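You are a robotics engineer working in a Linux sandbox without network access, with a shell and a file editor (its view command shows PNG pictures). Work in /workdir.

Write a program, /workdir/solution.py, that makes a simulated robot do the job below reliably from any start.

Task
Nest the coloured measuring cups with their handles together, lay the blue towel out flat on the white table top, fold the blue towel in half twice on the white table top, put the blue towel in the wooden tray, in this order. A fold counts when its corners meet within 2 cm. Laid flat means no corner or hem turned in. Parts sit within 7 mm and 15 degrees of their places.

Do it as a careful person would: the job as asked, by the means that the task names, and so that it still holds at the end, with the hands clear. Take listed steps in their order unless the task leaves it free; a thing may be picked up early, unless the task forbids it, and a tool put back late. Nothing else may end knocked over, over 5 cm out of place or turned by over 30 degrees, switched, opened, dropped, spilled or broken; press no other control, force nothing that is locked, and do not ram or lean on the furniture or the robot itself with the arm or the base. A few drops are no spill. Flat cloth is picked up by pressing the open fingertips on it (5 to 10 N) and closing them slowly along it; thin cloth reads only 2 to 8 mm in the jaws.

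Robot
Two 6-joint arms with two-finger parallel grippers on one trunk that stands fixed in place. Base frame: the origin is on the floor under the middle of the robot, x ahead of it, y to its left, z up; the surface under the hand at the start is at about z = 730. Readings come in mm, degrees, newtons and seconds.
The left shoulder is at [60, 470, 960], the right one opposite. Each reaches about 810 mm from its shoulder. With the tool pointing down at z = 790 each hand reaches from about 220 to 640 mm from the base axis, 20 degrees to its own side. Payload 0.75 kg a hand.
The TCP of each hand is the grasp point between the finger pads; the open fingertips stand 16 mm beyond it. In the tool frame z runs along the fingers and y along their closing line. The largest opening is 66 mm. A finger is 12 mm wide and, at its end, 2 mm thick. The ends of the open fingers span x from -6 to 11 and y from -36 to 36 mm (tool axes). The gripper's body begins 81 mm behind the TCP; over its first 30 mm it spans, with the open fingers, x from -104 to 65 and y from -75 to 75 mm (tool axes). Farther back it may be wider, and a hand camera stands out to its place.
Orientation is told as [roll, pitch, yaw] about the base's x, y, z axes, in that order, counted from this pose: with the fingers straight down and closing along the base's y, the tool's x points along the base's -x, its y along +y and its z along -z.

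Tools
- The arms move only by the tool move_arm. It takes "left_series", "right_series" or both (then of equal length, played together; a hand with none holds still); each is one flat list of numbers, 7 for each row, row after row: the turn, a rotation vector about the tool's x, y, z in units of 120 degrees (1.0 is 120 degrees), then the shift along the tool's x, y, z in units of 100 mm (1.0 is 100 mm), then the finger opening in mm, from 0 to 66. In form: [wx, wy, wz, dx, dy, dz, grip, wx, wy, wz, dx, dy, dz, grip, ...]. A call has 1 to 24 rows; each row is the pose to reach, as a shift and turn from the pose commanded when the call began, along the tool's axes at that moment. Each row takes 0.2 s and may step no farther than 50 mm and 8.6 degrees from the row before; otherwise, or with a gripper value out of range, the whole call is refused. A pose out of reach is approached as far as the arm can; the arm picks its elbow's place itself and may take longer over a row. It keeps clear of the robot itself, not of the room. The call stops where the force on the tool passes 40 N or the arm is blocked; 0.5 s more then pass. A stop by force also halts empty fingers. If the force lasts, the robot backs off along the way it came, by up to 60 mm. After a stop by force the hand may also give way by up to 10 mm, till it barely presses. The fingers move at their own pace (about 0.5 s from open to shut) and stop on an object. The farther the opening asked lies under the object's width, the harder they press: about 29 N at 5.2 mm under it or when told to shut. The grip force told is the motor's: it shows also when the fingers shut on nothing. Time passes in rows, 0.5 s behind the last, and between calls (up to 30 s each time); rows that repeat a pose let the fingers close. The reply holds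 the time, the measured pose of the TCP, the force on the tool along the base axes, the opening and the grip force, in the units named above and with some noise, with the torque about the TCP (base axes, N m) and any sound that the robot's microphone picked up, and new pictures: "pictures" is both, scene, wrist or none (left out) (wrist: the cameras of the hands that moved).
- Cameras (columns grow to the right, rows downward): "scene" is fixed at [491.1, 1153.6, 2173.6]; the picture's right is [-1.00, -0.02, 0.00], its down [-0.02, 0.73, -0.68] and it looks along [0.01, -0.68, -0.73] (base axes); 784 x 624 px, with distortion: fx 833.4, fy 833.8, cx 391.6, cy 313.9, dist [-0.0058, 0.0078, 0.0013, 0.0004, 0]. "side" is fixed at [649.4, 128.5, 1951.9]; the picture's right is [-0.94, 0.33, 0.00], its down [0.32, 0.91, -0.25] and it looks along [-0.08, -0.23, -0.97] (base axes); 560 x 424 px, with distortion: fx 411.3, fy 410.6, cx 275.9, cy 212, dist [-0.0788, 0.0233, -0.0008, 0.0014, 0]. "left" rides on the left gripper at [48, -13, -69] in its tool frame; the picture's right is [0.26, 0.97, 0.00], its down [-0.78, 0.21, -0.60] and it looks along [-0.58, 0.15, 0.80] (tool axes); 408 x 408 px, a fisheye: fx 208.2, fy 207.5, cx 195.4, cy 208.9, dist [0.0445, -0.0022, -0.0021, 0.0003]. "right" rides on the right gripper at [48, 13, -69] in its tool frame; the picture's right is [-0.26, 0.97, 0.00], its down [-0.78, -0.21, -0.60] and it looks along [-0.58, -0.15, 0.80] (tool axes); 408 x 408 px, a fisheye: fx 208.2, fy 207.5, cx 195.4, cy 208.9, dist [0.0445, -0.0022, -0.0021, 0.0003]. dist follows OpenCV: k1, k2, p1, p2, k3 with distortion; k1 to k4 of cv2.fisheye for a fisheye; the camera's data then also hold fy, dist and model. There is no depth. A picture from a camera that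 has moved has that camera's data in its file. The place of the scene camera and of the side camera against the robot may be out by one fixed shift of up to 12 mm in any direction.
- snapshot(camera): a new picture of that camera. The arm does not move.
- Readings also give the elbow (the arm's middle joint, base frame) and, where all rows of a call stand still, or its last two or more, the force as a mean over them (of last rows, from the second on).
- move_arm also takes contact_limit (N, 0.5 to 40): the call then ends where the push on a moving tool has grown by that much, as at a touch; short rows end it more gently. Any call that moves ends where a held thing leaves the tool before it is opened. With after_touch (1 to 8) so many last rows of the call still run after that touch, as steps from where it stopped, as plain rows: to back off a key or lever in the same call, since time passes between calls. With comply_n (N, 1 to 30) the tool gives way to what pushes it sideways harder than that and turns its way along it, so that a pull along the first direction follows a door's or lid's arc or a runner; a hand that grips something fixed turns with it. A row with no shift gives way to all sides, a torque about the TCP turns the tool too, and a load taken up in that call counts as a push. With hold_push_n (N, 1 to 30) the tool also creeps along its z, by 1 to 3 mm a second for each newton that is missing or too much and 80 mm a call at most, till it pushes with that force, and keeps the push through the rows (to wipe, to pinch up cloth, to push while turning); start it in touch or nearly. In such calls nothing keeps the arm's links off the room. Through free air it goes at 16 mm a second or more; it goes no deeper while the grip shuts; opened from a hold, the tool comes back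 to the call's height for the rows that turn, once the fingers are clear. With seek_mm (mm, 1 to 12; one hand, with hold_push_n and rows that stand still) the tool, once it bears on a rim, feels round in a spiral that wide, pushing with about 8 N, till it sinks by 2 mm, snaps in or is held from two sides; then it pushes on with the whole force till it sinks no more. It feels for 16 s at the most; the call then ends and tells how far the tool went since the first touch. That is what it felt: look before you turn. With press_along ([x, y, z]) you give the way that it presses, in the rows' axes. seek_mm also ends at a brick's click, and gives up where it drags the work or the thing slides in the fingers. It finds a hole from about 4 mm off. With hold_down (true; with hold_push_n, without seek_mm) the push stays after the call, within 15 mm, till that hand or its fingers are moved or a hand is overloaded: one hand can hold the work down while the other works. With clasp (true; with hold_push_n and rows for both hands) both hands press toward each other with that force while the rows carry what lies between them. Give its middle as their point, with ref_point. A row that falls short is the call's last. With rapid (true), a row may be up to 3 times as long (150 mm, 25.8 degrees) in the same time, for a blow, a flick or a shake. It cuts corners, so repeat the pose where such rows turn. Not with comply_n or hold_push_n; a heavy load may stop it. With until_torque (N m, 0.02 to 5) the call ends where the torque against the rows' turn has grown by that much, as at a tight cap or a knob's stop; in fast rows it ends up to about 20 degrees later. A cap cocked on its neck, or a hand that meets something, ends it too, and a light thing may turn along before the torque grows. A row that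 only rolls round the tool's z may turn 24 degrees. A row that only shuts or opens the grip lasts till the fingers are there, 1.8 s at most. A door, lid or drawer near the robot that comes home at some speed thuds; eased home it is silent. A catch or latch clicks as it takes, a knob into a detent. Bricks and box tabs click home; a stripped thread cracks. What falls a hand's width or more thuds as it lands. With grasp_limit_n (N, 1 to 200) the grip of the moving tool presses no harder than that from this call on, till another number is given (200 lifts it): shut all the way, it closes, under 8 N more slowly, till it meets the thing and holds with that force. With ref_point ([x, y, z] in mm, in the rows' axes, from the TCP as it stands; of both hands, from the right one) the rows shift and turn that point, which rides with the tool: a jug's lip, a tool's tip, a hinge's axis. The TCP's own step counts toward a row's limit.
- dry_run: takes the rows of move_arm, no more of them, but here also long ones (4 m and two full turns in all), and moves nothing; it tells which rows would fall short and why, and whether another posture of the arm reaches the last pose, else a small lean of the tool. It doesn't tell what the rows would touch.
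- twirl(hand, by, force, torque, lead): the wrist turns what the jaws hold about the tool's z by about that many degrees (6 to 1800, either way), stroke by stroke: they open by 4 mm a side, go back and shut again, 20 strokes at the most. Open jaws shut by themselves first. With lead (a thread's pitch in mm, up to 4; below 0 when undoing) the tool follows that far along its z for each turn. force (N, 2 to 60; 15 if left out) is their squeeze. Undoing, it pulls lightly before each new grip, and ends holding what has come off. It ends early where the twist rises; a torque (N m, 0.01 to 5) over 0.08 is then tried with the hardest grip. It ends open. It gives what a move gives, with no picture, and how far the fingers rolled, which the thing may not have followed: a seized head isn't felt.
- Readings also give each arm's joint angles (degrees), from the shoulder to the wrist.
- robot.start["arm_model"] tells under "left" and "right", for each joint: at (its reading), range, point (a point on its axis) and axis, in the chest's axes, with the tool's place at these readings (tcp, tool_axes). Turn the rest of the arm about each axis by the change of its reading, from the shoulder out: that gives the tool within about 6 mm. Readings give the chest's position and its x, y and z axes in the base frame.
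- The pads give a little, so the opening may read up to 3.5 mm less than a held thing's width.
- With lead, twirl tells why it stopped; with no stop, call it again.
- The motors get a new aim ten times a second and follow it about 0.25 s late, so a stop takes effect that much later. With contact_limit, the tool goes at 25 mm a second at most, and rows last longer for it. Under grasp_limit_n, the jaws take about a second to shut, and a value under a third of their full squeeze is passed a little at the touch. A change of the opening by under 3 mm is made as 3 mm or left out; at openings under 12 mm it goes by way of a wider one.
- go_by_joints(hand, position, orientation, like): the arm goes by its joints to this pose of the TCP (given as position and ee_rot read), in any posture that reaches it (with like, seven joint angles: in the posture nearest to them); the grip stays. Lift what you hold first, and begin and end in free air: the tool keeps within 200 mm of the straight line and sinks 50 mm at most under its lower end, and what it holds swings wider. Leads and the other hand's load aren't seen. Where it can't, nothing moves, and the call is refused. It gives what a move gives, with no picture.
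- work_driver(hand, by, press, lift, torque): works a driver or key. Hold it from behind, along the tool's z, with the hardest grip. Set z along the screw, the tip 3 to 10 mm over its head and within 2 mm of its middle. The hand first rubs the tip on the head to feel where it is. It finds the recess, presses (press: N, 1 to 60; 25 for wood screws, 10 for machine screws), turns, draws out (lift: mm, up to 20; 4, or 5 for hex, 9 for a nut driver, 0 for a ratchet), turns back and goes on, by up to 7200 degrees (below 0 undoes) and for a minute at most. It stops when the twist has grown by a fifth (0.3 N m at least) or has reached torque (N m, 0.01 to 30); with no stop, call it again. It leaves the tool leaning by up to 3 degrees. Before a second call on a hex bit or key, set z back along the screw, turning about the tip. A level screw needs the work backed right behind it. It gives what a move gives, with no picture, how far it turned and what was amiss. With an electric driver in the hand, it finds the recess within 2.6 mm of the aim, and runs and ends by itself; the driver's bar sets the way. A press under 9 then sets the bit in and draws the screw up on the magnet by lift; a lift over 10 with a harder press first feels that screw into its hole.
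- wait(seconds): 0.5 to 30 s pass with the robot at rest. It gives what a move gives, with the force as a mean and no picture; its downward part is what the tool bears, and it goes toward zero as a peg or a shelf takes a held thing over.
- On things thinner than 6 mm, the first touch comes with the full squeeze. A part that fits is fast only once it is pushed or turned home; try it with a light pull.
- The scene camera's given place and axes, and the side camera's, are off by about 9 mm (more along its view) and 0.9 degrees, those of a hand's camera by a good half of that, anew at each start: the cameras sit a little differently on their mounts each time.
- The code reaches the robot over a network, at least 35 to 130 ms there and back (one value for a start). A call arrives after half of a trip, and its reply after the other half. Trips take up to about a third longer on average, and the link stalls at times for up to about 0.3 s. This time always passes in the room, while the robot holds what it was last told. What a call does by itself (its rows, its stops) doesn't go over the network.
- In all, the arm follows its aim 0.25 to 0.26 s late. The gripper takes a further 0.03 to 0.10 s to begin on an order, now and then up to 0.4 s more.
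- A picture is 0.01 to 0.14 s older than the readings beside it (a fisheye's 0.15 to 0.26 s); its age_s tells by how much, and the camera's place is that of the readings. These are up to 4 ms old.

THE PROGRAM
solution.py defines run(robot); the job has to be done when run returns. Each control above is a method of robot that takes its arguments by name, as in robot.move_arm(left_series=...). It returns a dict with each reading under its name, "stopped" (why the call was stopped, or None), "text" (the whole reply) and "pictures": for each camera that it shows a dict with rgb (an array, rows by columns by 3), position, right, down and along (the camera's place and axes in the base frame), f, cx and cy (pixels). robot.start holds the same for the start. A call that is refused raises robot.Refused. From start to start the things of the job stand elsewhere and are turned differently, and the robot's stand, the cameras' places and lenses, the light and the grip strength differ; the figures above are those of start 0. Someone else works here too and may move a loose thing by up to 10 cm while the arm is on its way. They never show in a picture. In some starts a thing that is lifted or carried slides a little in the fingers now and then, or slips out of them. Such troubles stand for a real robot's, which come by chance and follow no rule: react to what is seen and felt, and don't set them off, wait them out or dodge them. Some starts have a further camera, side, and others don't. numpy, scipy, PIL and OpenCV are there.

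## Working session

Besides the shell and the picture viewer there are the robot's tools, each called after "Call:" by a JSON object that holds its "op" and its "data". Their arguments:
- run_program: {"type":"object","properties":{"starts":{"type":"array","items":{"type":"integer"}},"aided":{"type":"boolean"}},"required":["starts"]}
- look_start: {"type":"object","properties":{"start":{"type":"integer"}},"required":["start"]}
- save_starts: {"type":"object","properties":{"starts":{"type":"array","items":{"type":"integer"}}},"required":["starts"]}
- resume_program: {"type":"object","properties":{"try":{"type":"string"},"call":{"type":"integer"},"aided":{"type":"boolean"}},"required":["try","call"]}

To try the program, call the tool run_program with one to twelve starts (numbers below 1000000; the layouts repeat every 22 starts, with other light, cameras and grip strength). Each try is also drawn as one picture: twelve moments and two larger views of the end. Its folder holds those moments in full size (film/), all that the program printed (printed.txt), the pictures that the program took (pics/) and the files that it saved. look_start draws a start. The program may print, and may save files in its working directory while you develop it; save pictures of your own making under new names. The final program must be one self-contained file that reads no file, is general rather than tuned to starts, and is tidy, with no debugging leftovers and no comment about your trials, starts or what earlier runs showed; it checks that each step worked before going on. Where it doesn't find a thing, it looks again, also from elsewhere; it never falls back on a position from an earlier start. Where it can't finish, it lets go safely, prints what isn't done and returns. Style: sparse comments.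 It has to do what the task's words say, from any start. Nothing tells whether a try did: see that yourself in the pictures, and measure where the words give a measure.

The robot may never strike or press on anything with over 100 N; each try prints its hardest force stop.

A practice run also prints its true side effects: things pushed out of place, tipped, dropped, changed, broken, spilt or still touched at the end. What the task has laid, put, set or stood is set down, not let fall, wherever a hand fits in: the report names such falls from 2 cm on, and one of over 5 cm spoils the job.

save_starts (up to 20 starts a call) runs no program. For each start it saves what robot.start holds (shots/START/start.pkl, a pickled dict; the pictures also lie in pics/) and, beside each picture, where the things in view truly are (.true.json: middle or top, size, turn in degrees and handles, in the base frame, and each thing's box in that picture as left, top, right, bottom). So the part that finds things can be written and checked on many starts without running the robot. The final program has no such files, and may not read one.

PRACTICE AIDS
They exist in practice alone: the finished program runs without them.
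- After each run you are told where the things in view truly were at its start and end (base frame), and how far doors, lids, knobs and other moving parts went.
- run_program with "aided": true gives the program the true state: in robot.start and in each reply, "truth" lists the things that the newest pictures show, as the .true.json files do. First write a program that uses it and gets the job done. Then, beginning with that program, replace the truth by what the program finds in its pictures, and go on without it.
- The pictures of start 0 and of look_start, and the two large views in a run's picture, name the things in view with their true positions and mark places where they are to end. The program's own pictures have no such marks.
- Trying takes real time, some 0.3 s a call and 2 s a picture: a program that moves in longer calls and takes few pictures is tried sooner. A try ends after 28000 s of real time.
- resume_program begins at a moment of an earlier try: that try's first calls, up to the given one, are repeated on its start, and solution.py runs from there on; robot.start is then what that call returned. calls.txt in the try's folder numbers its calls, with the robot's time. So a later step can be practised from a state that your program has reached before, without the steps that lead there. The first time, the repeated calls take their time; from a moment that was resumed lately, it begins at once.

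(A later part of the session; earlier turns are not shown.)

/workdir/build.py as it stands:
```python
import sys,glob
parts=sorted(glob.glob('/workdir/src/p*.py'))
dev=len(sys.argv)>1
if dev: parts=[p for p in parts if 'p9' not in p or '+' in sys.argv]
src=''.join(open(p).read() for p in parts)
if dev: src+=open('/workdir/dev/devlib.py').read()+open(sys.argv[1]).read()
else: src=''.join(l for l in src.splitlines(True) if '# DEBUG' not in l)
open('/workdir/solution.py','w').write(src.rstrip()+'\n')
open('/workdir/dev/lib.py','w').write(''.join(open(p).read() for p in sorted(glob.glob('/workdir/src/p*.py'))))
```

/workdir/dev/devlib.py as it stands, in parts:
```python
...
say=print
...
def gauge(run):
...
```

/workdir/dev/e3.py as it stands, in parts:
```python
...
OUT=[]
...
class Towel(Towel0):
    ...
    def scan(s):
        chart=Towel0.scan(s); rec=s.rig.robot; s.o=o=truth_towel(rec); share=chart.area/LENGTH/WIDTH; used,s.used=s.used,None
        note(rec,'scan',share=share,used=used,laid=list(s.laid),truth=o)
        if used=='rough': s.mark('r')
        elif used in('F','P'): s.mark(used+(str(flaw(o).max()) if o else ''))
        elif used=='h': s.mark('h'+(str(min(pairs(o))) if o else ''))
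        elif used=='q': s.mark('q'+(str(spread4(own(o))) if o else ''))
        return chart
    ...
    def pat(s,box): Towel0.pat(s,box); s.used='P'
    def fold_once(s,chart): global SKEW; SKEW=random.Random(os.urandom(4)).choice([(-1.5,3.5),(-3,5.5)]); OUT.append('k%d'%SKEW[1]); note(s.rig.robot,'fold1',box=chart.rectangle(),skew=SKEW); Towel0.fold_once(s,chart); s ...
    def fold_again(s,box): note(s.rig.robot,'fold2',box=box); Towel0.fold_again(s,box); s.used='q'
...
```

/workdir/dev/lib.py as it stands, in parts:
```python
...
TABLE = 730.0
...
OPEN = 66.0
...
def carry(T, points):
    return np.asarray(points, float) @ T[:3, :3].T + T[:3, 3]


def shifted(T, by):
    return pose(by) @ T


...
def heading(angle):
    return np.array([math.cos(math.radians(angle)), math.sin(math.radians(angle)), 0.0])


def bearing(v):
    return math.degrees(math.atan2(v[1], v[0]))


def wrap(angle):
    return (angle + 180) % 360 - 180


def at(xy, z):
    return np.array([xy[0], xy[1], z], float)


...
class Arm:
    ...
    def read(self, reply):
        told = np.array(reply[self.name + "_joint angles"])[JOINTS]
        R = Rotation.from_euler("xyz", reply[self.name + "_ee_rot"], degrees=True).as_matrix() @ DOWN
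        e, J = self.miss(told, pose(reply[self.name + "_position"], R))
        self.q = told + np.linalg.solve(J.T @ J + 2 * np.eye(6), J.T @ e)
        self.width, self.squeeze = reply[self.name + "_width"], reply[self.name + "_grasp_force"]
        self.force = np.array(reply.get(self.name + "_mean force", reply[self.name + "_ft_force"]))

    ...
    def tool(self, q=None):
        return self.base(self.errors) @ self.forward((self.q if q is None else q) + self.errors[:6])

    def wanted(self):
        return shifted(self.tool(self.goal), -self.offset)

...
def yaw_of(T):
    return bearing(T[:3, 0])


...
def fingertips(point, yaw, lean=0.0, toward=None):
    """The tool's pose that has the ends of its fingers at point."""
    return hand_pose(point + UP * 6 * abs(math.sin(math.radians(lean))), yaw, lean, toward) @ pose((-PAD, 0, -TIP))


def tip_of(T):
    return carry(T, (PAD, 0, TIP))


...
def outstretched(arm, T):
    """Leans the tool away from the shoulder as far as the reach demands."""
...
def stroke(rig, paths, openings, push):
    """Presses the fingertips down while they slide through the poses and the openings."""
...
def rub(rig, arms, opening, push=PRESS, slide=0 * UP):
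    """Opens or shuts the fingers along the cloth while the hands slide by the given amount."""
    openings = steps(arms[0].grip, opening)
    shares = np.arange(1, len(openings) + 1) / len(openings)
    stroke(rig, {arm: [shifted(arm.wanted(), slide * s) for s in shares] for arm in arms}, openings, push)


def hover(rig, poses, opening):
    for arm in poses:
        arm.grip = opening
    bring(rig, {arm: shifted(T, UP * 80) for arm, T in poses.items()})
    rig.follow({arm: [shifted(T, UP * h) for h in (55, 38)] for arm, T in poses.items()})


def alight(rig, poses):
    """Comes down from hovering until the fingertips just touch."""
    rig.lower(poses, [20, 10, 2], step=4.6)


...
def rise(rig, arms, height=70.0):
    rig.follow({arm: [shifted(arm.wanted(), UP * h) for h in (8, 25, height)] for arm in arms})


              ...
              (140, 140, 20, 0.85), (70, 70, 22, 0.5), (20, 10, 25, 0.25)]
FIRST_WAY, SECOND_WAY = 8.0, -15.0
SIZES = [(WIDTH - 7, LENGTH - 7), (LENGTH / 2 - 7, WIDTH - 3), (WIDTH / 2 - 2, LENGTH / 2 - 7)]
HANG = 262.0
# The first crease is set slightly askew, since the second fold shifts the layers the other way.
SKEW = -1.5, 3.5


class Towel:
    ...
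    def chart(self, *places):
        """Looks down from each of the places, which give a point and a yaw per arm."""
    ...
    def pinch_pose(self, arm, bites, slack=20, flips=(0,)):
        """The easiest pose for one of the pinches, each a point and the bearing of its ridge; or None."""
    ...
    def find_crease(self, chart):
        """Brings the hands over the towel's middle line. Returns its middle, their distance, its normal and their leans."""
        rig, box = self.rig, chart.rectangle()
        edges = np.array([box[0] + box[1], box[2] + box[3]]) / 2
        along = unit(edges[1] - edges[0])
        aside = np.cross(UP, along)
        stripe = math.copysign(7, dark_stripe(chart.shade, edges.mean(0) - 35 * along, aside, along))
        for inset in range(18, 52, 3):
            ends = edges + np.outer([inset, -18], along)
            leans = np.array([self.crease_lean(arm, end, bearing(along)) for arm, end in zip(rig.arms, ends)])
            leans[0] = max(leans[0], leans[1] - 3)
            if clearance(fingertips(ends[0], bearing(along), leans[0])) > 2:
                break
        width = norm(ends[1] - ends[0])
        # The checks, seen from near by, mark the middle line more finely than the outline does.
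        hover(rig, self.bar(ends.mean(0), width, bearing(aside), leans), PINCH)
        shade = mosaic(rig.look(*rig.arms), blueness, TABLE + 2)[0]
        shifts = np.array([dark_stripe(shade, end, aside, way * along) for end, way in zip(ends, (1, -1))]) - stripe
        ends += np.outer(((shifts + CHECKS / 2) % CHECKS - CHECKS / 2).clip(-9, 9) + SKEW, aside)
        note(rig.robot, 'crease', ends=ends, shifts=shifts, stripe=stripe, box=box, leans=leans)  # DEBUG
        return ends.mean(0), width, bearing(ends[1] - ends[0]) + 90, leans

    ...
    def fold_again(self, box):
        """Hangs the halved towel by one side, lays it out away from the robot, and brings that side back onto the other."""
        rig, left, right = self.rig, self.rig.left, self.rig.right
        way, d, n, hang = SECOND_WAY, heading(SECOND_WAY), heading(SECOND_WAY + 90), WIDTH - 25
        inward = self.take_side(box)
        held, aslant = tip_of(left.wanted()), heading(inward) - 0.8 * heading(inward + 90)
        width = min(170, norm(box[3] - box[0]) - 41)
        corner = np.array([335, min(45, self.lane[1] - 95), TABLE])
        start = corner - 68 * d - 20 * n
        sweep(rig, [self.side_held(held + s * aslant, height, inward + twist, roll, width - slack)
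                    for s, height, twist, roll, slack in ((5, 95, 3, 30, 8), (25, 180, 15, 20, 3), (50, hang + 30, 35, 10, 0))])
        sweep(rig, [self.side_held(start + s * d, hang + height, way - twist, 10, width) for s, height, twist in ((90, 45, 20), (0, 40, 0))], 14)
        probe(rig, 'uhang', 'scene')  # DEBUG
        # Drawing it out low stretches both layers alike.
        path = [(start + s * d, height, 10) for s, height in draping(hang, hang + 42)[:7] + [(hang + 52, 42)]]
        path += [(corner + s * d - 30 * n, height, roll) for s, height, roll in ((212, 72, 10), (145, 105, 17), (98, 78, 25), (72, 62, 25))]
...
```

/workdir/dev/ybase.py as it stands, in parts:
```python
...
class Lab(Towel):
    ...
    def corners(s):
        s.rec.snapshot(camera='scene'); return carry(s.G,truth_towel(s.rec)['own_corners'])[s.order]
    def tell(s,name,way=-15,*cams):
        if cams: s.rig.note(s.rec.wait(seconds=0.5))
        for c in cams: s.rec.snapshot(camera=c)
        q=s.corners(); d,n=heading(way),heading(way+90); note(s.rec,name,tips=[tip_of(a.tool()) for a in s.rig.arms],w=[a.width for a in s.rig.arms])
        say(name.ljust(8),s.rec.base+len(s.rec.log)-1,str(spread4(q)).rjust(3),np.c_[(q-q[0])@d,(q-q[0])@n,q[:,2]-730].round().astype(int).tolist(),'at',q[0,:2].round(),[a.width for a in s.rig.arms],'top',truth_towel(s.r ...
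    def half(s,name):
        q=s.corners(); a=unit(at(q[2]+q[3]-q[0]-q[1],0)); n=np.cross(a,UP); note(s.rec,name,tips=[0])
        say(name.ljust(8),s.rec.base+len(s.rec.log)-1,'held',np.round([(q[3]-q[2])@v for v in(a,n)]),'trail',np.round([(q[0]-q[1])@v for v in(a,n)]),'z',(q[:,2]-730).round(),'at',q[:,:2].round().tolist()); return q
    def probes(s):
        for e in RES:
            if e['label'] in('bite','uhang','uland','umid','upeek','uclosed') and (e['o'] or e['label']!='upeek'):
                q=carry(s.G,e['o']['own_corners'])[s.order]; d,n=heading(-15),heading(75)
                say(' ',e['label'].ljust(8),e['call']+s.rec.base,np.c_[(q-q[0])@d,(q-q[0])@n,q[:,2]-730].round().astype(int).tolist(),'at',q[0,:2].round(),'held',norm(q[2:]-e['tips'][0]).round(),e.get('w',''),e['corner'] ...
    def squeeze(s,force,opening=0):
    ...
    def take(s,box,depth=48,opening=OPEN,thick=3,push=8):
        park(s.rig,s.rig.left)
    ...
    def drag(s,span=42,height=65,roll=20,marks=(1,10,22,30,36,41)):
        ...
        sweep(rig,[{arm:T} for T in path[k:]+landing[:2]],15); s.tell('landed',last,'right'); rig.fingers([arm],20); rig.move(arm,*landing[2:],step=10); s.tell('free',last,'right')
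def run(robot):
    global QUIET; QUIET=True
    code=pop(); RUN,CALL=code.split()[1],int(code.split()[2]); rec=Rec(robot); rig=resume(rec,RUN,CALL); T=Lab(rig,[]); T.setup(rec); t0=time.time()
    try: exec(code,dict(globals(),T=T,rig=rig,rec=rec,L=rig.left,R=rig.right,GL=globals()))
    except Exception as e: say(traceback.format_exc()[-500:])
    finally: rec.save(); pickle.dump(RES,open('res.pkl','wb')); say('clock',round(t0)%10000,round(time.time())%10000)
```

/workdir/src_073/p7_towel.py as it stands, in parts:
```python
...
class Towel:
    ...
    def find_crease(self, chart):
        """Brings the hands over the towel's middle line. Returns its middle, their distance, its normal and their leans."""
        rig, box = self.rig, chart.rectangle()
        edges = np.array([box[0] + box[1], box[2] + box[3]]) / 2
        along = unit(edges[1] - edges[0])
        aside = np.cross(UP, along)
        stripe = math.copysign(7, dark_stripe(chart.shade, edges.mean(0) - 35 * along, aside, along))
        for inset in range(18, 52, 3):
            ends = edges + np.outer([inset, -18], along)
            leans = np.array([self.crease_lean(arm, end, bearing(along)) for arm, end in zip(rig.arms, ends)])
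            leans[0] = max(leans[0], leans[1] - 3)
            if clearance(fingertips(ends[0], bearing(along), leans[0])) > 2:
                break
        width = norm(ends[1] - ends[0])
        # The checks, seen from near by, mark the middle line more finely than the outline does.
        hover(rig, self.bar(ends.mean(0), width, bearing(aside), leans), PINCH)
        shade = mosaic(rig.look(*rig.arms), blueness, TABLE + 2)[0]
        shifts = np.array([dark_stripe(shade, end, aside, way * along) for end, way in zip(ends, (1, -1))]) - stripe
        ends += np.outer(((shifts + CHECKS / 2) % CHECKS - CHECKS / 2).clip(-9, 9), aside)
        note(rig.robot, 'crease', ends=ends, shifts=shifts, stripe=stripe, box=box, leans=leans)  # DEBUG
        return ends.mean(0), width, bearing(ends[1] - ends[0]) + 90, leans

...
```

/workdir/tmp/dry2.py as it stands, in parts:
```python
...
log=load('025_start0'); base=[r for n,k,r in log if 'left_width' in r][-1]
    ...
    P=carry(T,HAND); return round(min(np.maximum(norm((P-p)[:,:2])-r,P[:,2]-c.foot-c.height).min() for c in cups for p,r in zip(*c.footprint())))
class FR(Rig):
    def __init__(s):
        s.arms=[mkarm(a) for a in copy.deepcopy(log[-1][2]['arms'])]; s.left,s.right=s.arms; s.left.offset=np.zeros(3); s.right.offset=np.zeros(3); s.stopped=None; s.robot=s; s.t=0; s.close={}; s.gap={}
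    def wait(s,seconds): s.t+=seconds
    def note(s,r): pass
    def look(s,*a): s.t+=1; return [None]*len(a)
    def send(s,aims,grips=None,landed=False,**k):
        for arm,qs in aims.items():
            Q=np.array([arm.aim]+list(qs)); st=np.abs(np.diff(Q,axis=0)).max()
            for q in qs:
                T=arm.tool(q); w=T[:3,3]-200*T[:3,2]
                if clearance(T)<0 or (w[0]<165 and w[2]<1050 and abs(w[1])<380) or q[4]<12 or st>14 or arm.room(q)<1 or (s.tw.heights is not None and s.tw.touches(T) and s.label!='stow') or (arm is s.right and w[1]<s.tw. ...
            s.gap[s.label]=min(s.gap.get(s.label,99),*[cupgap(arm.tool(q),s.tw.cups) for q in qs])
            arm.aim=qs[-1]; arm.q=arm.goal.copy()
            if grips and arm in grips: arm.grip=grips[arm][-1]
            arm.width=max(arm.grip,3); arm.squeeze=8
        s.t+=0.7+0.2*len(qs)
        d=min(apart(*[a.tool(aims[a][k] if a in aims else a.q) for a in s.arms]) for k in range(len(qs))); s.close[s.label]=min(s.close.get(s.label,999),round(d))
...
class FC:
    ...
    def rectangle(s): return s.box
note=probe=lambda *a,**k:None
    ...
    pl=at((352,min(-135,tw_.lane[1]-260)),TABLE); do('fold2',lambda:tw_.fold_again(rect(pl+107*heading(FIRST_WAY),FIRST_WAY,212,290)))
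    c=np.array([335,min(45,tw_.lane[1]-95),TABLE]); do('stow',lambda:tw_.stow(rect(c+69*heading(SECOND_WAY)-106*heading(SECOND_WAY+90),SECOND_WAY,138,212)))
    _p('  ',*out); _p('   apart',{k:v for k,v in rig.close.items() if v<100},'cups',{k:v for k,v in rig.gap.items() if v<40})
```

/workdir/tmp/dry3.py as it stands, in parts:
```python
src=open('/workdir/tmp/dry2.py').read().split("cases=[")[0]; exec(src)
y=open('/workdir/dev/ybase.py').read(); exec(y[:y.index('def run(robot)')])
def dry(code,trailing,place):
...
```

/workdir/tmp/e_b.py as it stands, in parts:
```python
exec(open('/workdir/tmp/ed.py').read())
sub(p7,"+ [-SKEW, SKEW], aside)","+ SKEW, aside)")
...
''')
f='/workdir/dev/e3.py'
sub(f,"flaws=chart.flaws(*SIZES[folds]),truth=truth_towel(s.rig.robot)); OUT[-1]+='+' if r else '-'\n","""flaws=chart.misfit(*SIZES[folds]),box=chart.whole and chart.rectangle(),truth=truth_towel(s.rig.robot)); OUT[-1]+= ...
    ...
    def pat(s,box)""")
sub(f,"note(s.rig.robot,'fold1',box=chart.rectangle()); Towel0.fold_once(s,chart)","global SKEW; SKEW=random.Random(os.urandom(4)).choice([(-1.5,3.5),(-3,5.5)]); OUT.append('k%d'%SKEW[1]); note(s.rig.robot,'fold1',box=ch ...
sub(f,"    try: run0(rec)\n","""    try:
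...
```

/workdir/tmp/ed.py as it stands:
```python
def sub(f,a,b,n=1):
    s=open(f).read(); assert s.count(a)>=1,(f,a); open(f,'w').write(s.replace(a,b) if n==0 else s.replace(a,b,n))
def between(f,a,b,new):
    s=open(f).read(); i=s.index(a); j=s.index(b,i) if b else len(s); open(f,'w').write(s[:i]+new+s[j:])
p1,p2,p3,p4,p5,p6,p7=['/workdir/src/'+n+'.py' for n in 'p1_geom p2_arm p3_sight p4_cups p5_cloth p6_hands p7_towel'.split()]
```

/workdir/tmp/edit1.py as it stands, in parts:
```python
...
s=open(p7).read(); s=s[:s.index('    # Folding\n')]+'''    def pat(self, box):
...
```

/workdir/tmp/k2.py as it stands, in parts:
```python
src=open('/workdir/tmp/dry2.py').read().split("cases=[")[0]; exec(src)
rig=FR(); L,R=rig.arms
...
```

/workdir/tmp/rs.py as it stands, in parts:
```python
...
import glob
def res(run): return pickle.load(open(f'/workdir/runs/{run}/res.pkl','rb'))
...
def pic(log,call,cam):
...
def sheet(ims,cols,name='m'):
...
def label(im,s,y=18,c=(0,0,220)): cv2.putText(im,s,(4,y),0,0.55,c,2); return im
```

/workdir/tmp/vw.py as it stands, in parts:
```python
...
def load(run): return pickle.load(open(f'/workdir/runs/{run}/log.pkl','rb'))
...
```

Call:
{"op": "resume_program", "data": {"try": "074_start79", "call": 533, "aided": true}}

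```text
start 79: the program ran to its end; ended at 863 s after 60 calls; force stops 0; side effects: checked towel is still touched; picture: runs/075_start79/film.png
truly, at the start (base frame, mm): plastic measure middle [592.0, 70.0, 753.0], turned -2.0 degrees; plastic measure middle [699.0, -116.0, 753.0], turned 9.0 degrees; plastic measure middle [354.0, 179.0, 753.0], turned 149.0 degrees; plastic measure middle [392.0, -23.0, 752.0], turned 179.0 degrees; plastic measure middle [676.0, 208.0, 752.0], turned -34.0 degrees; plastic measure middle [356.0, -131.0, 752.0], turned -90.0 degrees; plastic measure middle [278.0, 30.0, 751.0], turned -97.0 degrees; blue towel middle [505.0, -273.0, 758.0], its own corners [[544.0, -275.0, 731.0], [477.0, -399.0, 731.0], [553.0, -315.0, 731.0], [487.0, -143.0, 731.0]], 18% lying open; white table top top [595.0, -240.0, 730.0], turned 90.0 degrees; wooden tray top [458.0, -545.0, 736.0], turned -89.0 degrees; wooden tray middle [458.0, -545.0, 745.0], turned -89.0 degrees
truly, at the end (base frame, mm): plastic measure middle [436.0, 179.0, 753.0], turned 1.0 degrees; plastic measure middle [437.0, 176.0, 757.0], turned 2.0 degrees; plastic measure middle [436.0, 174.0, 761.0], turned 1.0 degrees; plastic measure middle [435.0, 176.0, 764.0], turned 2.0 degrees; plastic measure middle [434.0, 175.0, 768.0], turned 1.0 degrees; plastic measure middle [435.0, 176.0, 771.0], turned -2.0 degrees; plastic measure middle [437.0, 178.0, 775.0], turned 1.0 degrees; blue towel middle [326.0, -71.0, 864.0], its own corners [[332.0, 39.0, 1009.0], [327.0, 37.0, 1005.0], [289.0, 22.0, 731.0], [320.0, 26.0, 731.0]], 11% lying open; white table top top [595.0, -240.0, 730.0], turned 90.0 degrees; wooden tray top [458.0, -545.0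, 736.0], turned -89.0 degrees
half     566 held [-1.  4.] trail [-2.  2.] z [2. 1. 1. 4.] at [[593.0, -248.0], [591.0, -246.0], [543.0, 46.0], [547.0, 46.0]]
[[339.0, 2.0], [379.0, -280.0], [588.0, -248.0], [546.0, 38.0]]
  bite     588 [[0, 0, 2], [-2, 1, 1], [-117, 262, 27], [-112, 261, 34]] at [ 593. -248.] held [49. 54.] [2.6, 2.2] 
  uhang    591 [[0, 0, 46], [-10, -6, 41], [-11, 12, 332], [-10, 13, 337]] at [264.  43.] held [47. 50.] [2.6, 2.2] 
  uland    593 [[0, 0, 1], [-29, -12, 1], [4, 12, 275], [8, 16, 279]] at [321.  22.] held [47. 50.] [2.6, 2.2] 
^^^^^^^^^^^^^^^^^^^^^^^^^^^^^^^^^^^^^^^^^^^^^^^^^^^^^^^^^^^^^^^^^^^^^^^^^^^^^^^^^^^^^
  File "solution.py", line 1587, in sweep
    rig.follow({arm: [station[arm] for station in stations] for arm in stations[0]}, step=step)
    ~~~~~~~~~~^^^^^^^^^^^^^^^^^^^^^^^^^^^^^^^^^^^^^^^^^^^^^^^^^^^^^^^^^^^^^^^^^^^^^^^^^^^^^^^^^
  File "solution.py", line 383, in follow
    raise Trouble(f"the {arm.name} hand cannot reach {T[:3, 3].round()}")
<run_path>.Trouble: the left hand cannot reach [559. -59. 777.]

clock 2946 3153
```

```bash
cd /workdir; ls runs | tail -1; cat runs/075*/printed.txt | cut -c1-220
```

```text
075_start79
half     566 held [-1.  4.] trail [-2.  2.] z [2. 1. 1. 4.] at [[593.0, -248.0], [591.0, -246.0], [543.0, 46.0], [547.0, 46.0]]
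[[339.0, 2.0], [379.0, -280.0], [588.0, -248.0], [546.0, 38.0]]
  bite     588 [[0, 0, 2], [-2, 1, 1], [-117, 262, 27], [-112, 261, 34]] at [ 593. -248.] held [49. 54.] [2.6, 2.2] 
  uhang    591 [[0, 0, 46], [-10, -6, 41], [-11, 12, 332], [-10, 13, 337]] at [264.  43.] held [47. 50.] [2.6, 2.2] 
  uland    593 [[0, 0, 1], [-29, -12, 1], [4, 12, 275], [8, 16, 279]] at [321.  22.] held [47. 50.] [2.6, 2.2] 
^^^^^^^^^^^^^^^^^^^^^^^^^^^^^^^^^^^^^^^^^^^^^^^^^^^^^^^^^^^^^^^^^^^^^^^^^^^^^^^^^^^^^
  File "solution.py", line 1587, in sweep
    rig.follow({arm: [station[arm] for station in stations] for arm in stations[0]}, step=step)
    ~~~~~~~~~~^^^^^^^^^^^^^^^^^^^^^^^^^^^^^^^^^^^^^^^^^^^^^^^^^^^^^^^^^^^^^^^^^^^^^^^^^^^^^^^^^
  File "solution.py", line 383, in follow
    raise Trouble(f"the {arm.name} hand cannot reach {T[:3, 3].round()}")
<run_path>.Trouble: the left hand cannot reach [559. -59. 777.]

clock 2946 3153
```

```bash
cd /workdir; cat > tmp/e.py <<'E'
exec(open('/workdir/tmp/ed.py').read())
sub(p7,"FIRST_WAY, SECOND_WAY = 8.0, -15.0","FIRST_WAY, SECOND_WAY = 8.0, -5.0")
sub(p7,"np.array([335, min(45, self.lane[1] - 95), TABLE])","np.array([322, min(40, self.lane[1] - 90), TABLE])")
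sub(p7,"# The first crease is set slightly askew, since the second fold shifts the layers the other way.\nSKEW = -1.5, 3.5\n","")
sub(p7,".clip(-9, 9) + SKEW, aside)",".clip(-9, 9), aside)")
sub('/workdir/tmp/dry2.py',"c=np.array([335,min(45,tw_.lane[1]-95),TABLE])","c=np.array([322,min(40,tw_.lane[1]-90),TABLE])")
sub('/workdir/tmp/dry2.py',"copy.deepcopy(log[-1][2]['arms'])]; s.left","copy.deepcopy(ARMS)]; s.left")
sub('/workdir/tmp/dry2.py',"class FR(Rig):","ARMS=load('075_start79')[-1][2]['arms']\nclass FR(Rig):")
sub('/workdir/dev/ybase.py',"way=-15,","way=SECOND_WAY,")
sub('/workdir/dev/ybase.py',"heading(-15),heading(75)","heading(SECOND_WAY),heading(SECOND_WAY+90)")
sub('/workdir/dev/e3.py',"global SKEW; SKEW=random.Random(os.urandom(4)).choice([(-1.5,3.5),(-3,5.5)]); OUT.append('k%d'%SKEW[1]); note(s.rig.robot,'fold1',box=chart.rectangle(),skew=SKEW)","note(s.rig.robot,'fold1',box=chart.rectangle())")
E
python3 tmp/e.py; python3 build.py dev/e3.py +; time python3 tmp/dry2.py fold2 stow 2>&1 | cut -c1-220
cat > tmp/q/21.todo <<'E'
# 075_start79 588
box=np.array([[339,2,730],[379,-280,730],[588,-248,730],[546,38,730.]]); T.take_side=lambda b:bearing(b[3]-b[0])-90
try: T.fold_again(box)
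finally: T.probes()
ch=T.scan(); T.tell('quarter'); box=ch.rectangle(); say(box[:,:2].round().tolist())
T.take(box); T.squeeze(200); T.tell('hard',T.first,'right'); T.drag()
E
python3 build.py dev/ybase.py; sed -n 584,590p runs/075_start79/calls.txt
```

```text
== 255 (420, 240) (555, -499, -3) mid -98.0 site (array([440., -75., 730.]), 0)
   fold2:71 stow:36
   apart {'tray': 30, 'scan': 54, 'fold2': 10} cups {}
== 205 (410, 280) (493, -441, 8) mid -55.0 site (array([430., -65., 730.]), 0)
   fold2:71 stow:33
   apart {'tray': 31, 'scan': 55, 'fold2': 10} cups {}
== 255 (410, 180) (458, -545, 1) mid -130.0 site (array([ 440., -110.,  730.]), -4)
   fold2:71 stow:37
   apart {'tray': 35, 'scan': 56, 'fold2': 9} cups {'fold2': 35}
== 255 (520, 180) (458, -545, 1) mid -130.0 site (array([ 460., -115.,  730.]), -12)
   fold2:71 stow:37
   apart {'tray': 35, 'scan': 56, 'fold2': 9} cups {'fold2': 8}
== 155 (450, 230) (431, -489, 11) mid -89.0 site (array([420., -75., 730.]), -4)
   fold2:71 stow:34
   apart {'tray': 35, 'scan': 55, 'fold2': 10} cups {}
== 205 (410, 280) (369, -520, 5) mid -87.0 site (array([420., -75., 730.]), -4)
   fold2:71 stow:36
   apart {'tray': 41, 'scan': 55, 'fold2': 10} cups {}
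== 205 (410, 280) (484, -560, -6) mid -90.0 site (array([420., -75., 730.]), -4)
   fold2:71 stow:38
   apart {'tray': 34, 'scan': 55, 'fold2': 10} cups {}
584 848.6 s move_arm
585 849.8 s move_arm
586 850.9 s wait
587 850.9 s snapshot
588 851.0 s snapshot
589 855.4 s move_arm
590 859.6 s move_arm
real	0m14.406s
user	0m13.897s
sys	0m0.606s
```

Call:
{"op": "resume_program", "data": {"try": "075_start79", "call": 588, "aided": true}}

```text
start 79: the program ran to its end; ended at 940 s after 71 calls; force stops 0; side effects: none; picture: runs/076_start79/film.png
truly, at the start (base frame, mm): plastic measure middle [592.0, 70.0, 753.0], turned -2.0 degrees; plastic measure middle [699.0, -116.0, 753.0], turned 9.0 degrees; plastic measure middle [354.0, 179.0, 753.0], turned 149.0 degrees; plastic measure middle [392.0, -23.0, 752.0], turned 179.0 degrees; plastic measure middle [676.0, 208.0, 752.0], turned -34.0 degrees; plastic measure middle [356.0, -131.0, 752.0], turned -90.0 degrees; plastic measure middle [278.0, 30.0, 751.0], turned -97.0 degrees; blue towel middle [505.0, -273.0, 758.0], its own corners [[544.0, -275.0, 731.0], [477.0, -399.0, 731.0], [553.0, -315.0, 731.0], [487.0, -143.0, 731.0]], 18% lying open; white table top top [595.0, -240.0, 730.0], turned 90.0 degrees; wooden tray top [458.0, -545.0, 736.0], turned -89.0 degrees; wooden tray middle [458.0, -545.0, 745.0], turned -89.0 degrees
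truly, at the end (base frame, mm): plastic measure middle [436.0, 179.0, 753.0], turned 1.0 degrees; plastic measure middle [437.0, 176.0, 757.0], turned 2.0 degrees; plastic measure middle [436.0, 174.0, 761.0], turned 1.0 degrees; plastic measure middle [435.0, 176.0, 764.0], turned 2.0 degrees; plastic measure middle [434.0, 175.0, 768.0], turned 1.0 degrees; plastic measure middle [435.0, 176.0, 771.0], turned -2.0 degrees; plastic measure middle [437.0, 178.0, 775.0], turned 1.0 degrees; blue towel middle [459.0, -551.0, 742.0], its own corners [[552.0, -482.0, 745.0], [549.0, -463.0, 738.0], [538.0, -458.0, 737.0], [553.0, -472.0, 737.0]], 26% lying open; white table top top [595.0, -240.0, 730.0], turned 90.0 degrees; wooden tray top [458.0, -545.0, 736.0], turned -89.0 degrees; wooden tray middle [458.0, -545.0, 745.0], turned -89.0 degrees
  uhang    591 [[0, 0, 49], [-24, -7, 43], [-18, 11, 335], [-15, 11, 341]] at [257.  36.] held [47. 50.] [2.6, 2.2] 
  uland    593 [[0, 0, 1], [-35, -14, 1], [1, 9, 276], [5, 11, 279]] at [312.  28.] held [47. 49.] [2.6, 2.2] 
  umid     595 [[0, 0, 1], [-16, -15, 1], [195, 25, 50], [194, 27, 57]] at [348.  13.] held [46. 50.] [2.6, 2.2] 
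  upeek    599 [[0, 0, 1], [-16, -15, 2], [27, 12, 91], [30, 11, 97]] at [347.  13.] held [46. 49.]  [334.  11.]
  uclosed  603 [[0, 0, 3], [-16, -15, 3], [0, -6, 30], [4, -5, 37]] at [348.  13.] held [46. 49.] [2.6, 2.6] 
quarter  617  23 [[0, 0, 1], [-17, -16, 1], [-12, -4, 1], [-12, -3, 7]] at [348.  15.] [65.9, 65.5] top 749.0
[[331.0, 10.0], [354.0, -203.0], [483.0, -199.0], [486.0, 12.0]]
taken    630  24 [[0, 0, 1], [-21, -11, 1], [-13, -1, 1], [-13, 0, 7]] at [363.  20.] [65.9, 11.5] top 751.0
hard     634  24 [[0, 0, 1], [-21, -11, 1], [-13, -1, 1], [-13, 0, 7]] at [363.  20.] [65.9, 10.7] top 752.0
drag1    638  25 [[0, 0, 1], [-21, -13, 1], [-13, 0, 1], [-2, 0, 7]] at [353.  20.] [65.9, 7.4] top 819.0
drag10   640  25 [[0, 0, 1], [-21, -12, 1], [-13, 0, 1], [2, -3, 7]] at [458. -38.] [65.9, 7.4] top 817.0
drag22   644  25 [[0, 0, 1], [-19, -14, 1], [-13, -2, 1], [3, -2, 7]] at [ 526. -204.] [65.9, 7.8] top 816.0
drag30   646  26 [[0, 0, 1], [-19, -14, 1], [-12, -2, 1], [4, -3, 7]] at [ 548. -337.] [65.9, 7.8] top 817.0
drag36   648  33 [[0, 0, 28], [-13, -17, 22], [-7, -5, 26], [11, -1, 39]] at [ 544. -411.] [65.9, 7.8] top 817.0
drag41   650  31 [[0, 0, 7], [-15, -15, 8], [-9, -3, 8], [12, -2, 14]] at [ 553. -478.] [65.9, 7.8] top 817.0
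landed   654  29 [[0, 0, 7], [-14, -16, 8], [-9, -4, 8], [10, -2, 15]] at [ 550. -478.] [65.9, 8.1] top 770.0
free     659  29 [[0, 0, 7], [-14, -15, 7], [-9, -4, 8], [10, -1, 15]] at [ 550. -478.] [65.9, 20.0] top 767.0
clock 3482 3733
```

```bash
cd /workdir; python3 tmp/y.py 076_ cols=6 size=300
```

```text
(no output)
```

View /workdir/tmp/m.png

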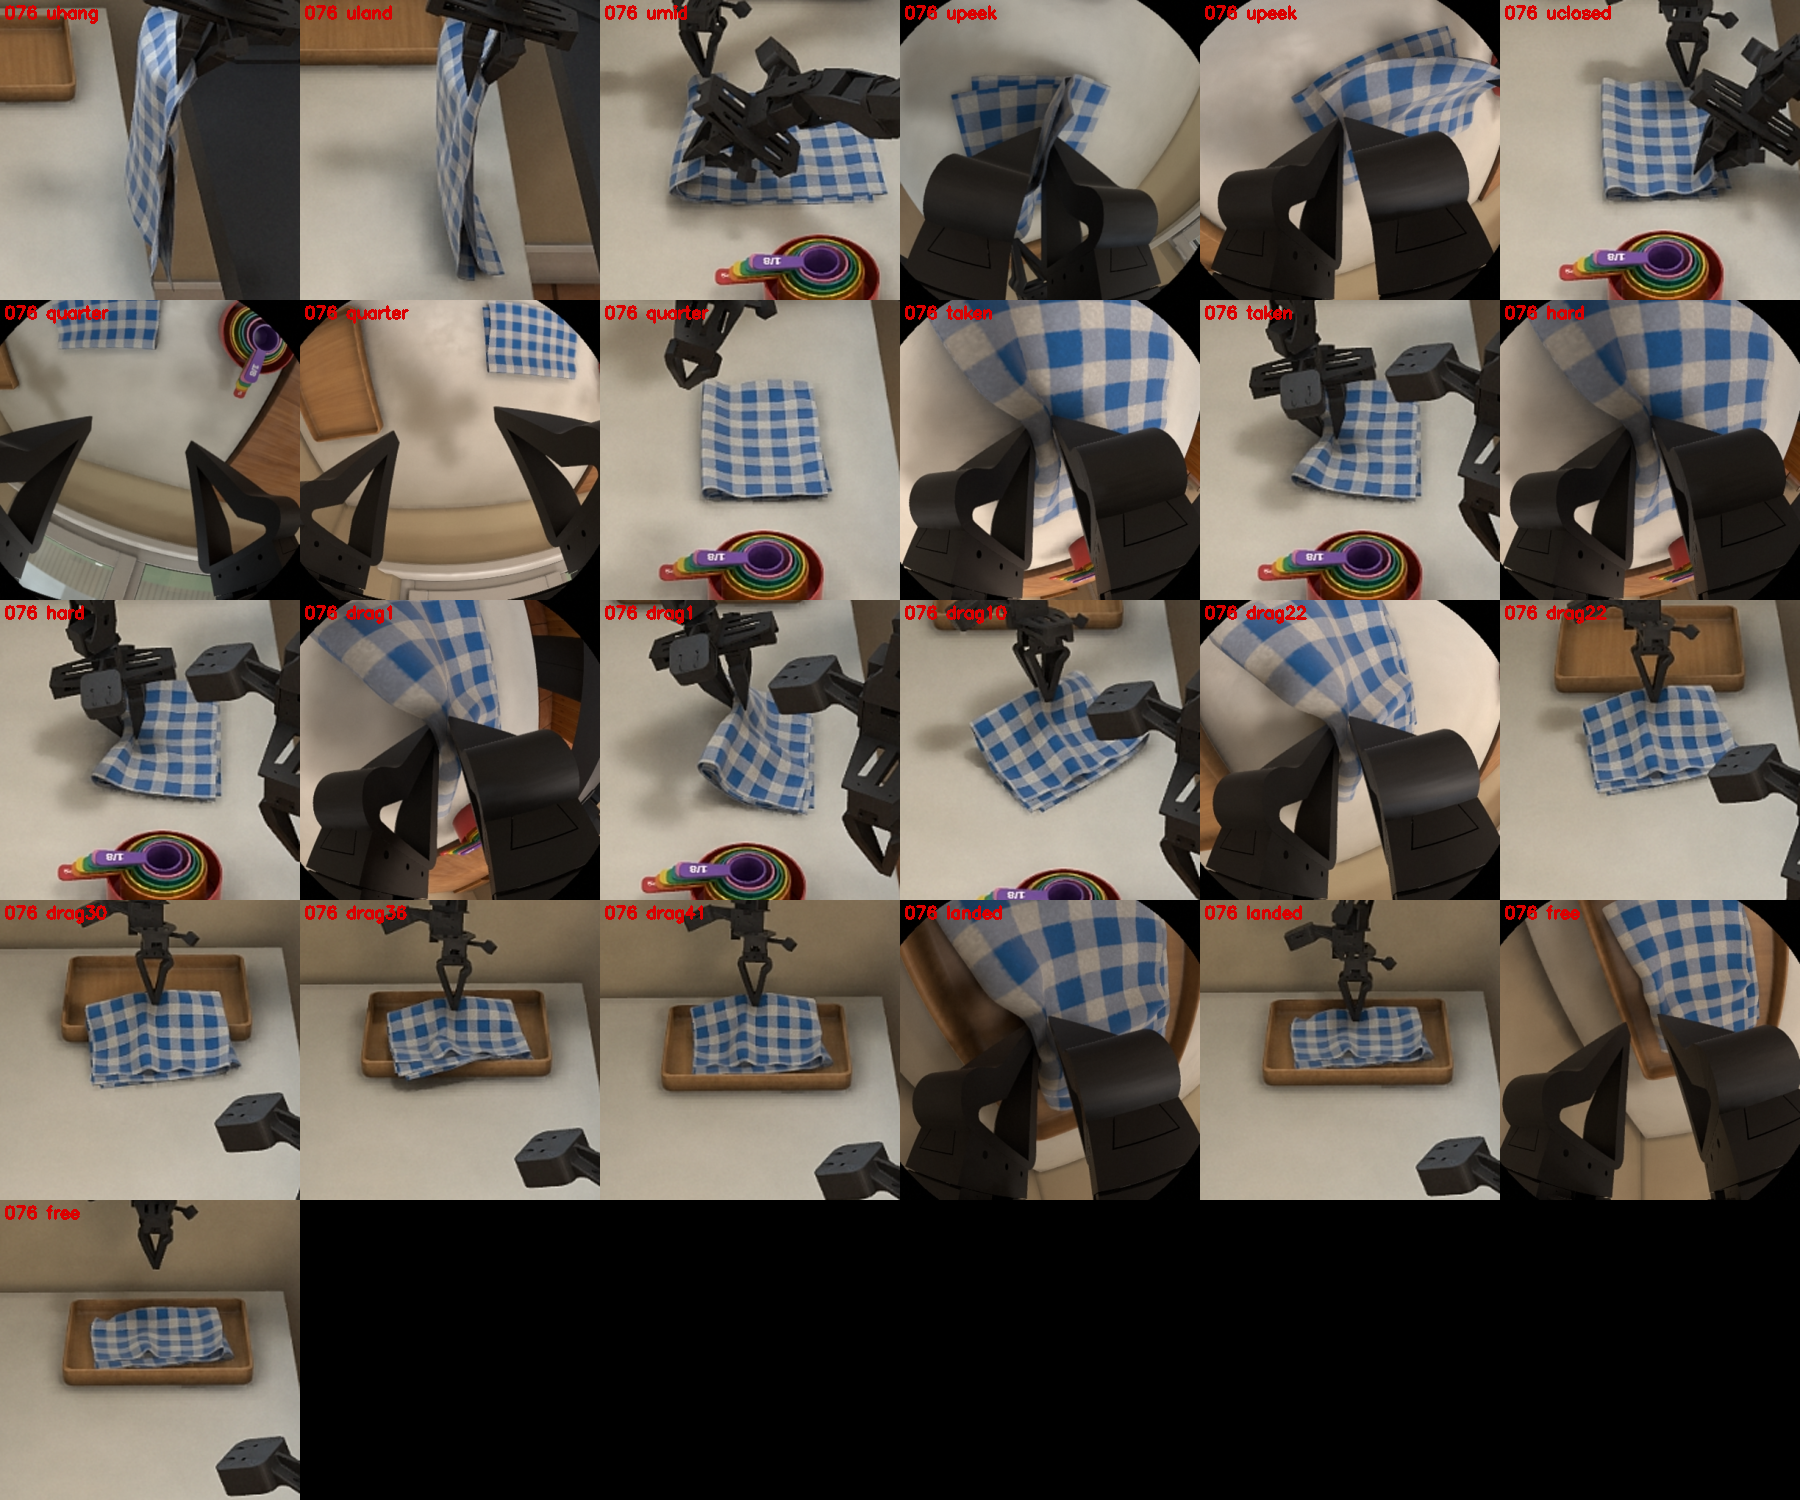

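```bash
cd /workdir; cat > tmp/e.py <<'E'
exec(open('/workdir/tmp/ed.py').read())
sub('/workdir/dev/ybase.py',"def run(robot):",'''    def ease(s,box,depth=95,angle=35,by=14,push=4):
        rig,arm=s.rig,s.rig.left; way=bearing(box[3]-box[0])-90-angle
        T=s.pinch_pose(arm,[(box[3]+depth*heading(way),way+90)],0,(0,180)); hover(rig,{arm:T},OPEN); alight(rig,{arm:T})
        rub(rig,[arm],OPEN-by,push,by/2*heading(way)); s.half('eased'); rise(rig,[arm]); s.half('lifted')
    def smooth(s,arm,point,way,by,push=3,opening=30,z=12):
        rig=s.rig; T=outstretched(arm,fingertips(at(point,TABLE+z),way)); hover(rig,{arm:T},opening); alight(rig,{arm:T}); s.tell('touch',way+180); p=tip_of(arm.tool())
        for k in range(2):
            T=arm.wanted(); stroke(rig,{arm:[shifted(T,x*by/2*heading(way)) for x in(0.33,0.67,1)]},[opening]*3,push); say('   moved',(tip_of(arm.tool())-p).round()); s.tell('smoothed',way+180)
        rise(rig,[arm]); s.tell('lifted',way+180,'right')
def run(robot):''')
E
python3 tmp/e.py; cat > tmp/q/22.todo <<'E'
# 075_start79 566
box=np.array([[339,2,730],[379,-280,730],[588,-248,730],[546,38,730.]]); T.ease(box)
try: T.fold_again(box)
finally: T.probes()
ch=T.scan(); T.tell('quarter'); box=ch.rectangle(); say(box[:,:2].round().tolist())
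T.take(box); T.drag(roll=0,marks=(1,30,41))
q=T.corners(); last=wrap(yaw_of(T.tray))-90; T.smooth(R,q[3]+30*heading(last)-45*heading(last+90),last+180,20)
E
python3 build.py dev/ybase.py
```

```text
(no output)
```

Call:
{"op": "resume_program", "data": {"try": "075_start79", "call": 566, "aided": true}}

```text
start 79: the program ran to its end; ended at 826 s after 11 calls; force stops 0; side effects: none; picture: runs/077_start79/film.png
truly, at the start (base frame, mm): plastic measure middle [592.0, 70.0, 753.0], turned -2.0 degrees; plastic measure middle [699.0, -116.0, 753.0], turned 9.0 degrees; plastic measure middle [354.0, 179.0, 753.0], turned 149.0 degrees; plastic measure middle [392.0, -23.0, 752.0], turned 179.0 degrees; plastic measure middle [676.0, 208.0, 752.0], turned -34.0 degrees; plastic measure middle [356.0, -131.0, 752.0], turned -90.0 degrees; plastic measure middle [278.0, 30.0, 751.0], turned -97.0 degrees; blue towel middle [505.0, -273.0, 758.0], its own corners [[544.0, -275.0, 731.0], [477.0, -399.0, 731.0], [553.0, -315.0, 731.0], [487.0, -143.0, 731.0]], 18% lying open; white table top top [595.0, -240.0, 730.0], turned 90.0 degrees; wooden tray top [458.0, -545.0, 736.0], turned -89.0 degrees; wooden tray middle [458.0, -545.0, 745.0], turned -89.0 degrees
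truly, at the end (base frame, mm): plastic measure middle [436.0, 179.0, 753.0], turned 1.0 degrees; plastic measure middle [437.0, 176.0, 757.0], turned 2.0 degrees; plastic measure middle [436.0, 174.0, 761.0], turned 1.0 degrees; plastic measure middle [435.0, 176.0, 764.0], turned 2.0 degrees; plastic measure middle [434.0, 175.0, 768.0], turned 1.0 degrees; plastic measure middle [435.0, 176.0, 771.0], turned -2.0 degrees; plastic measure middle [437.0, 178.0, 775.0], turned 1.0 degrees; blue towel middle [467.0, -111.0, 732.0], its own corners [[547.0, 47.0, 733.0], [543.0, 46.0, 731.0], [593.0, -238.0, 731.0], [594.0, -240.0, 732.0]], 51% lying open; white table top top [595.0, -240.0, 730.0], turned 90.0 degrees; wooden tray top [458.0, -545.0, 736.0], turned -89.0 degrees
eased    573 held [-1.  3.] trail [-2.  1.] z [2. 1. 1. 4.] at [[593.0, -246.0], [592.0, -244.0], [546.0, 31.0], [549.0, 31.0]]
lifted   575 held [0. 4.] trail [-2.  1.] z [2. 1. 1. 3.] at [[593.0, -246.0], [592.0, -244.0], [544.0, 40.0], [548.0, 41.0]]
~~~~^^^^^^^
  File "solution.py", line 400, in travel
    self.send({arm: arm.aims([arm.goal + s * (q - arm.goal) for s in shares]) for arm, q in goals.items()})
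    ~~~~~~~~~^^^^^^^^^^^^^^^^^^^^^^^^^^^^^^^^^^^^^^^^^^^^^^^^^^^^^^^^^^^^^^^^^^^^^^^^^^^^^^^^^^^^^^^^^^^^^^
  File "solution.py", line 368, in send
    self.check_stop(arms)
    ~~~~~~~~~~~~~~~^^^^^^
  File "solution.py", line 336, in check_stop
    raise Trouble(f"move stopped: {reason}")
<run_path>.Trouble: move stopped: out of reach

clock 4128 4150
```

```bash
cd /workdir; python3 tmp/y.py 077_ cols=7 size=260 only='eased|lifted|bite|uhang|upeek|uclosed|taken|drag|landed|free|smoothed'
```

```text
(no output)
```

View /workdir/tmp/m.png

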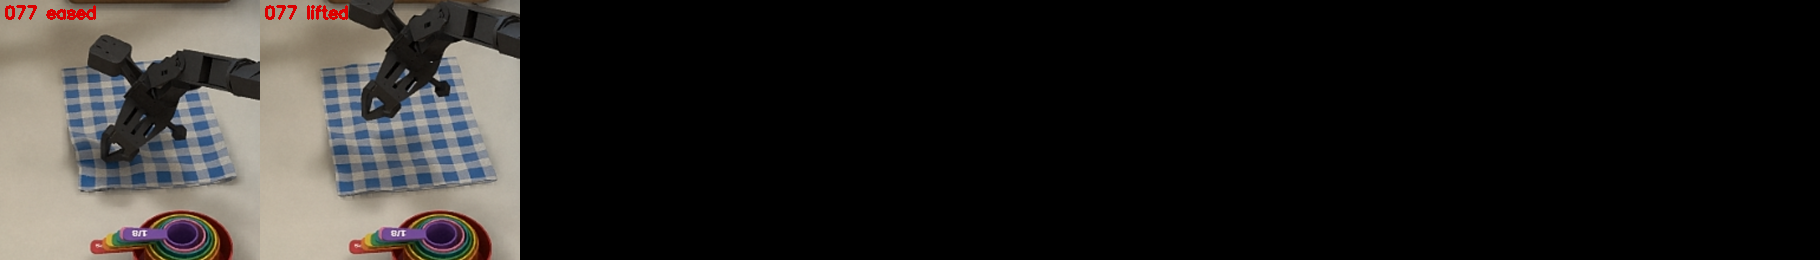

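```bash
cd /workdir; python3 - <<'E'
exec(open('/workdir/tmp/rs.py').read())
log=load('074_start85'); ims=[]
for i in range(622,634):
    n,k,r=log[i]
    if 'right_width' in r: say(i,n,r['right_width'],r['right_position'],r['right_ft_force'],r.get('stopped'),k.get('grasp_limit_n'))
for e in res('074_start85'):
    if e['label'] in('fold2',): say(e['call'],e['box'][:,:2].round().tolist())
    if e['label']=='scan' and 620<e['call']<670: say(e['call'],carry(gauge('074_start85'),e['truth']['own_corners']).round().tolist(),e['truth']['top_z'])
for i in range(612,668):
    n,k,r=log[i]
    if n=='snapshot' and k['camera']=='left': ims.append(label(np.ascontiguousarray(r['pictures']['left']['rgb'][...,::-1]),str(i)))
sheet(ims[:6],3)
for run in('074_start79','074_start83','074_start88'):
    log=load(run); e=[e for e in res(run) if e['label']=='fold2'][0]; say(run,e['box'][:,:2].round().tolist(),[log[i][2].get('right_width') for i in range(e['call']+1,e['call']+10)])
E
sed -n 1,33p src/p4_cups.py
```

```text
622 move_arm 65.8 [494.4, -263.0, 980.6] [-6.4, -3.5, -1.4] None None
623 wait 65.8 [495.8, -263.0, 979.8] [-7.2, -2.6, -2.1] None None
626 move_arm 39.4 [341.4, -5.3, 826.5] [-3.6, -7.0, 1.6] None None
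627 move_arm 39.4 [340.8, -7.0, 784.0] [0.8, 0.7, 2.5] None None
628 move_arm 39.4 [340.7, -7.4, 765.6] [0.5, 1.4, 2.4] None None
629 move_arm 39.4 [341.7, -5.8, 758.2] [-4.2, -5.7, 2.3] None None
630 move_arm 39.4 [342.3, -8.2, 748.8] [-0.2, 1.4, 1.7] None None
631 move_arm 11.5 [348.5, -6.9, 748.3] [0.8, 4.4, 2.1] None 200
632 move_arm 0.0 [348.9, -7.6, 747.6] [-0.1, 0.5, 0.1] None 7.5
633 move_arm 49.4 [353.4, -6.1, 756.1] [2.2, 0.6, 4.7] None None
625 [[547.0, 51.0, 734.0], [547.0, 50.0, 731.0], [588.0, -245.0, 731.0], [587.0, -241.0, 733.0]] 738.0
625 [[337.0, 10.0], [381.0, -272.0], [586.0, -241.0], [545.0, 43.0]]
642 [[546.0, 52.0, 734.0], [546.0, 50.0, 731.0], [588.0, -245.0, 731.0], [587.0, -241.0, 733.0]] 737.0
642 [[335.0, 9.0], [380.0, -271.0], [586.0, -242.0], [545.0, 43.0]]
659 [[535.0, 55.0, 734.0], [536.0, 54.0, 731.0], [587.0, -240.0, 731.0], [585.0, -236.0, 733.0]] 737.0
659 [[325.0, 7.0], [380.0, -274.0], [585.0, -237.0], [534.0, 47.0]]
074_start79 [[337.0, 9.0], [380.0, -281.0], [589.0, -247.0], [545.0, 39.0]] [41.4, 41.4, 41.4, 41.4, 41.4, 11.1, 2.6, 2.6, 2.6]
074_start83 [[336.0, 6.0], [384.0, -272.0], [589.0, -238.0], [544.0, 43.0]] [38.9, 38.9, 38.9, 38.9, 38.9, 11.2, 4.0, 2.2, 2.2]
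074_start88 [[343.0, 10.0], [377.0, -276.0], [586.0, -249.0], [546.0, 42.0]] [39.0, 39.0, 39.0, 39.0, 39.0, 14.0, 3.9, 2.9, 2.9]

# ---------------------------------------------------------------- nesting the cups

PARK = {"left": ((300, 330, 1000), -30), "right": ((300, -330, 1000), 30)}
SURVEY = {"left": [((270, 290, 900), -35, 8), ((400, 260, 930), -60, 0), ((520, 240, 930), -140, -8),
                   ((420, 130, 960), 0, -12), ((460, 80, 905), 70, 0), ((340, 40, 920), 15, 18)],
          "right": [((270, -250, 930), 55, 15), ((450, -100, 925), 125, 0), ((470, 20, 935), 60, 25),
                    ((380, -40, 960), 50, -5), ((280, 10, 905), 0, 0), ((370, -10, 905), 150, 10)]}
BITE = 10.0
PAD = 2.5
AJAR = 22.0
FLOOR = 4.0
DROP = 10.0
ASKEW, ASIDE = 9.0, 5.3


def reach_for(arm, target):
    return arm.solve(target, arm.seed(target))


def go(rig, arm, target):
    q = arm.solve(target)
    if q is None or np.abs(q - arm.goal).max() > 60:
        q = reach_for(arm, target)
    if q is None:
        raise Trouble(f"the {arm.name} hand cannot reach {target[:3, 3].round()}")
    rig.travel({arm: q})


def park(rig, *arms):
    rig.travel({arm: reach_for(arm, hand_pose(*PARK[arm.name])) for arm in arms})
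```

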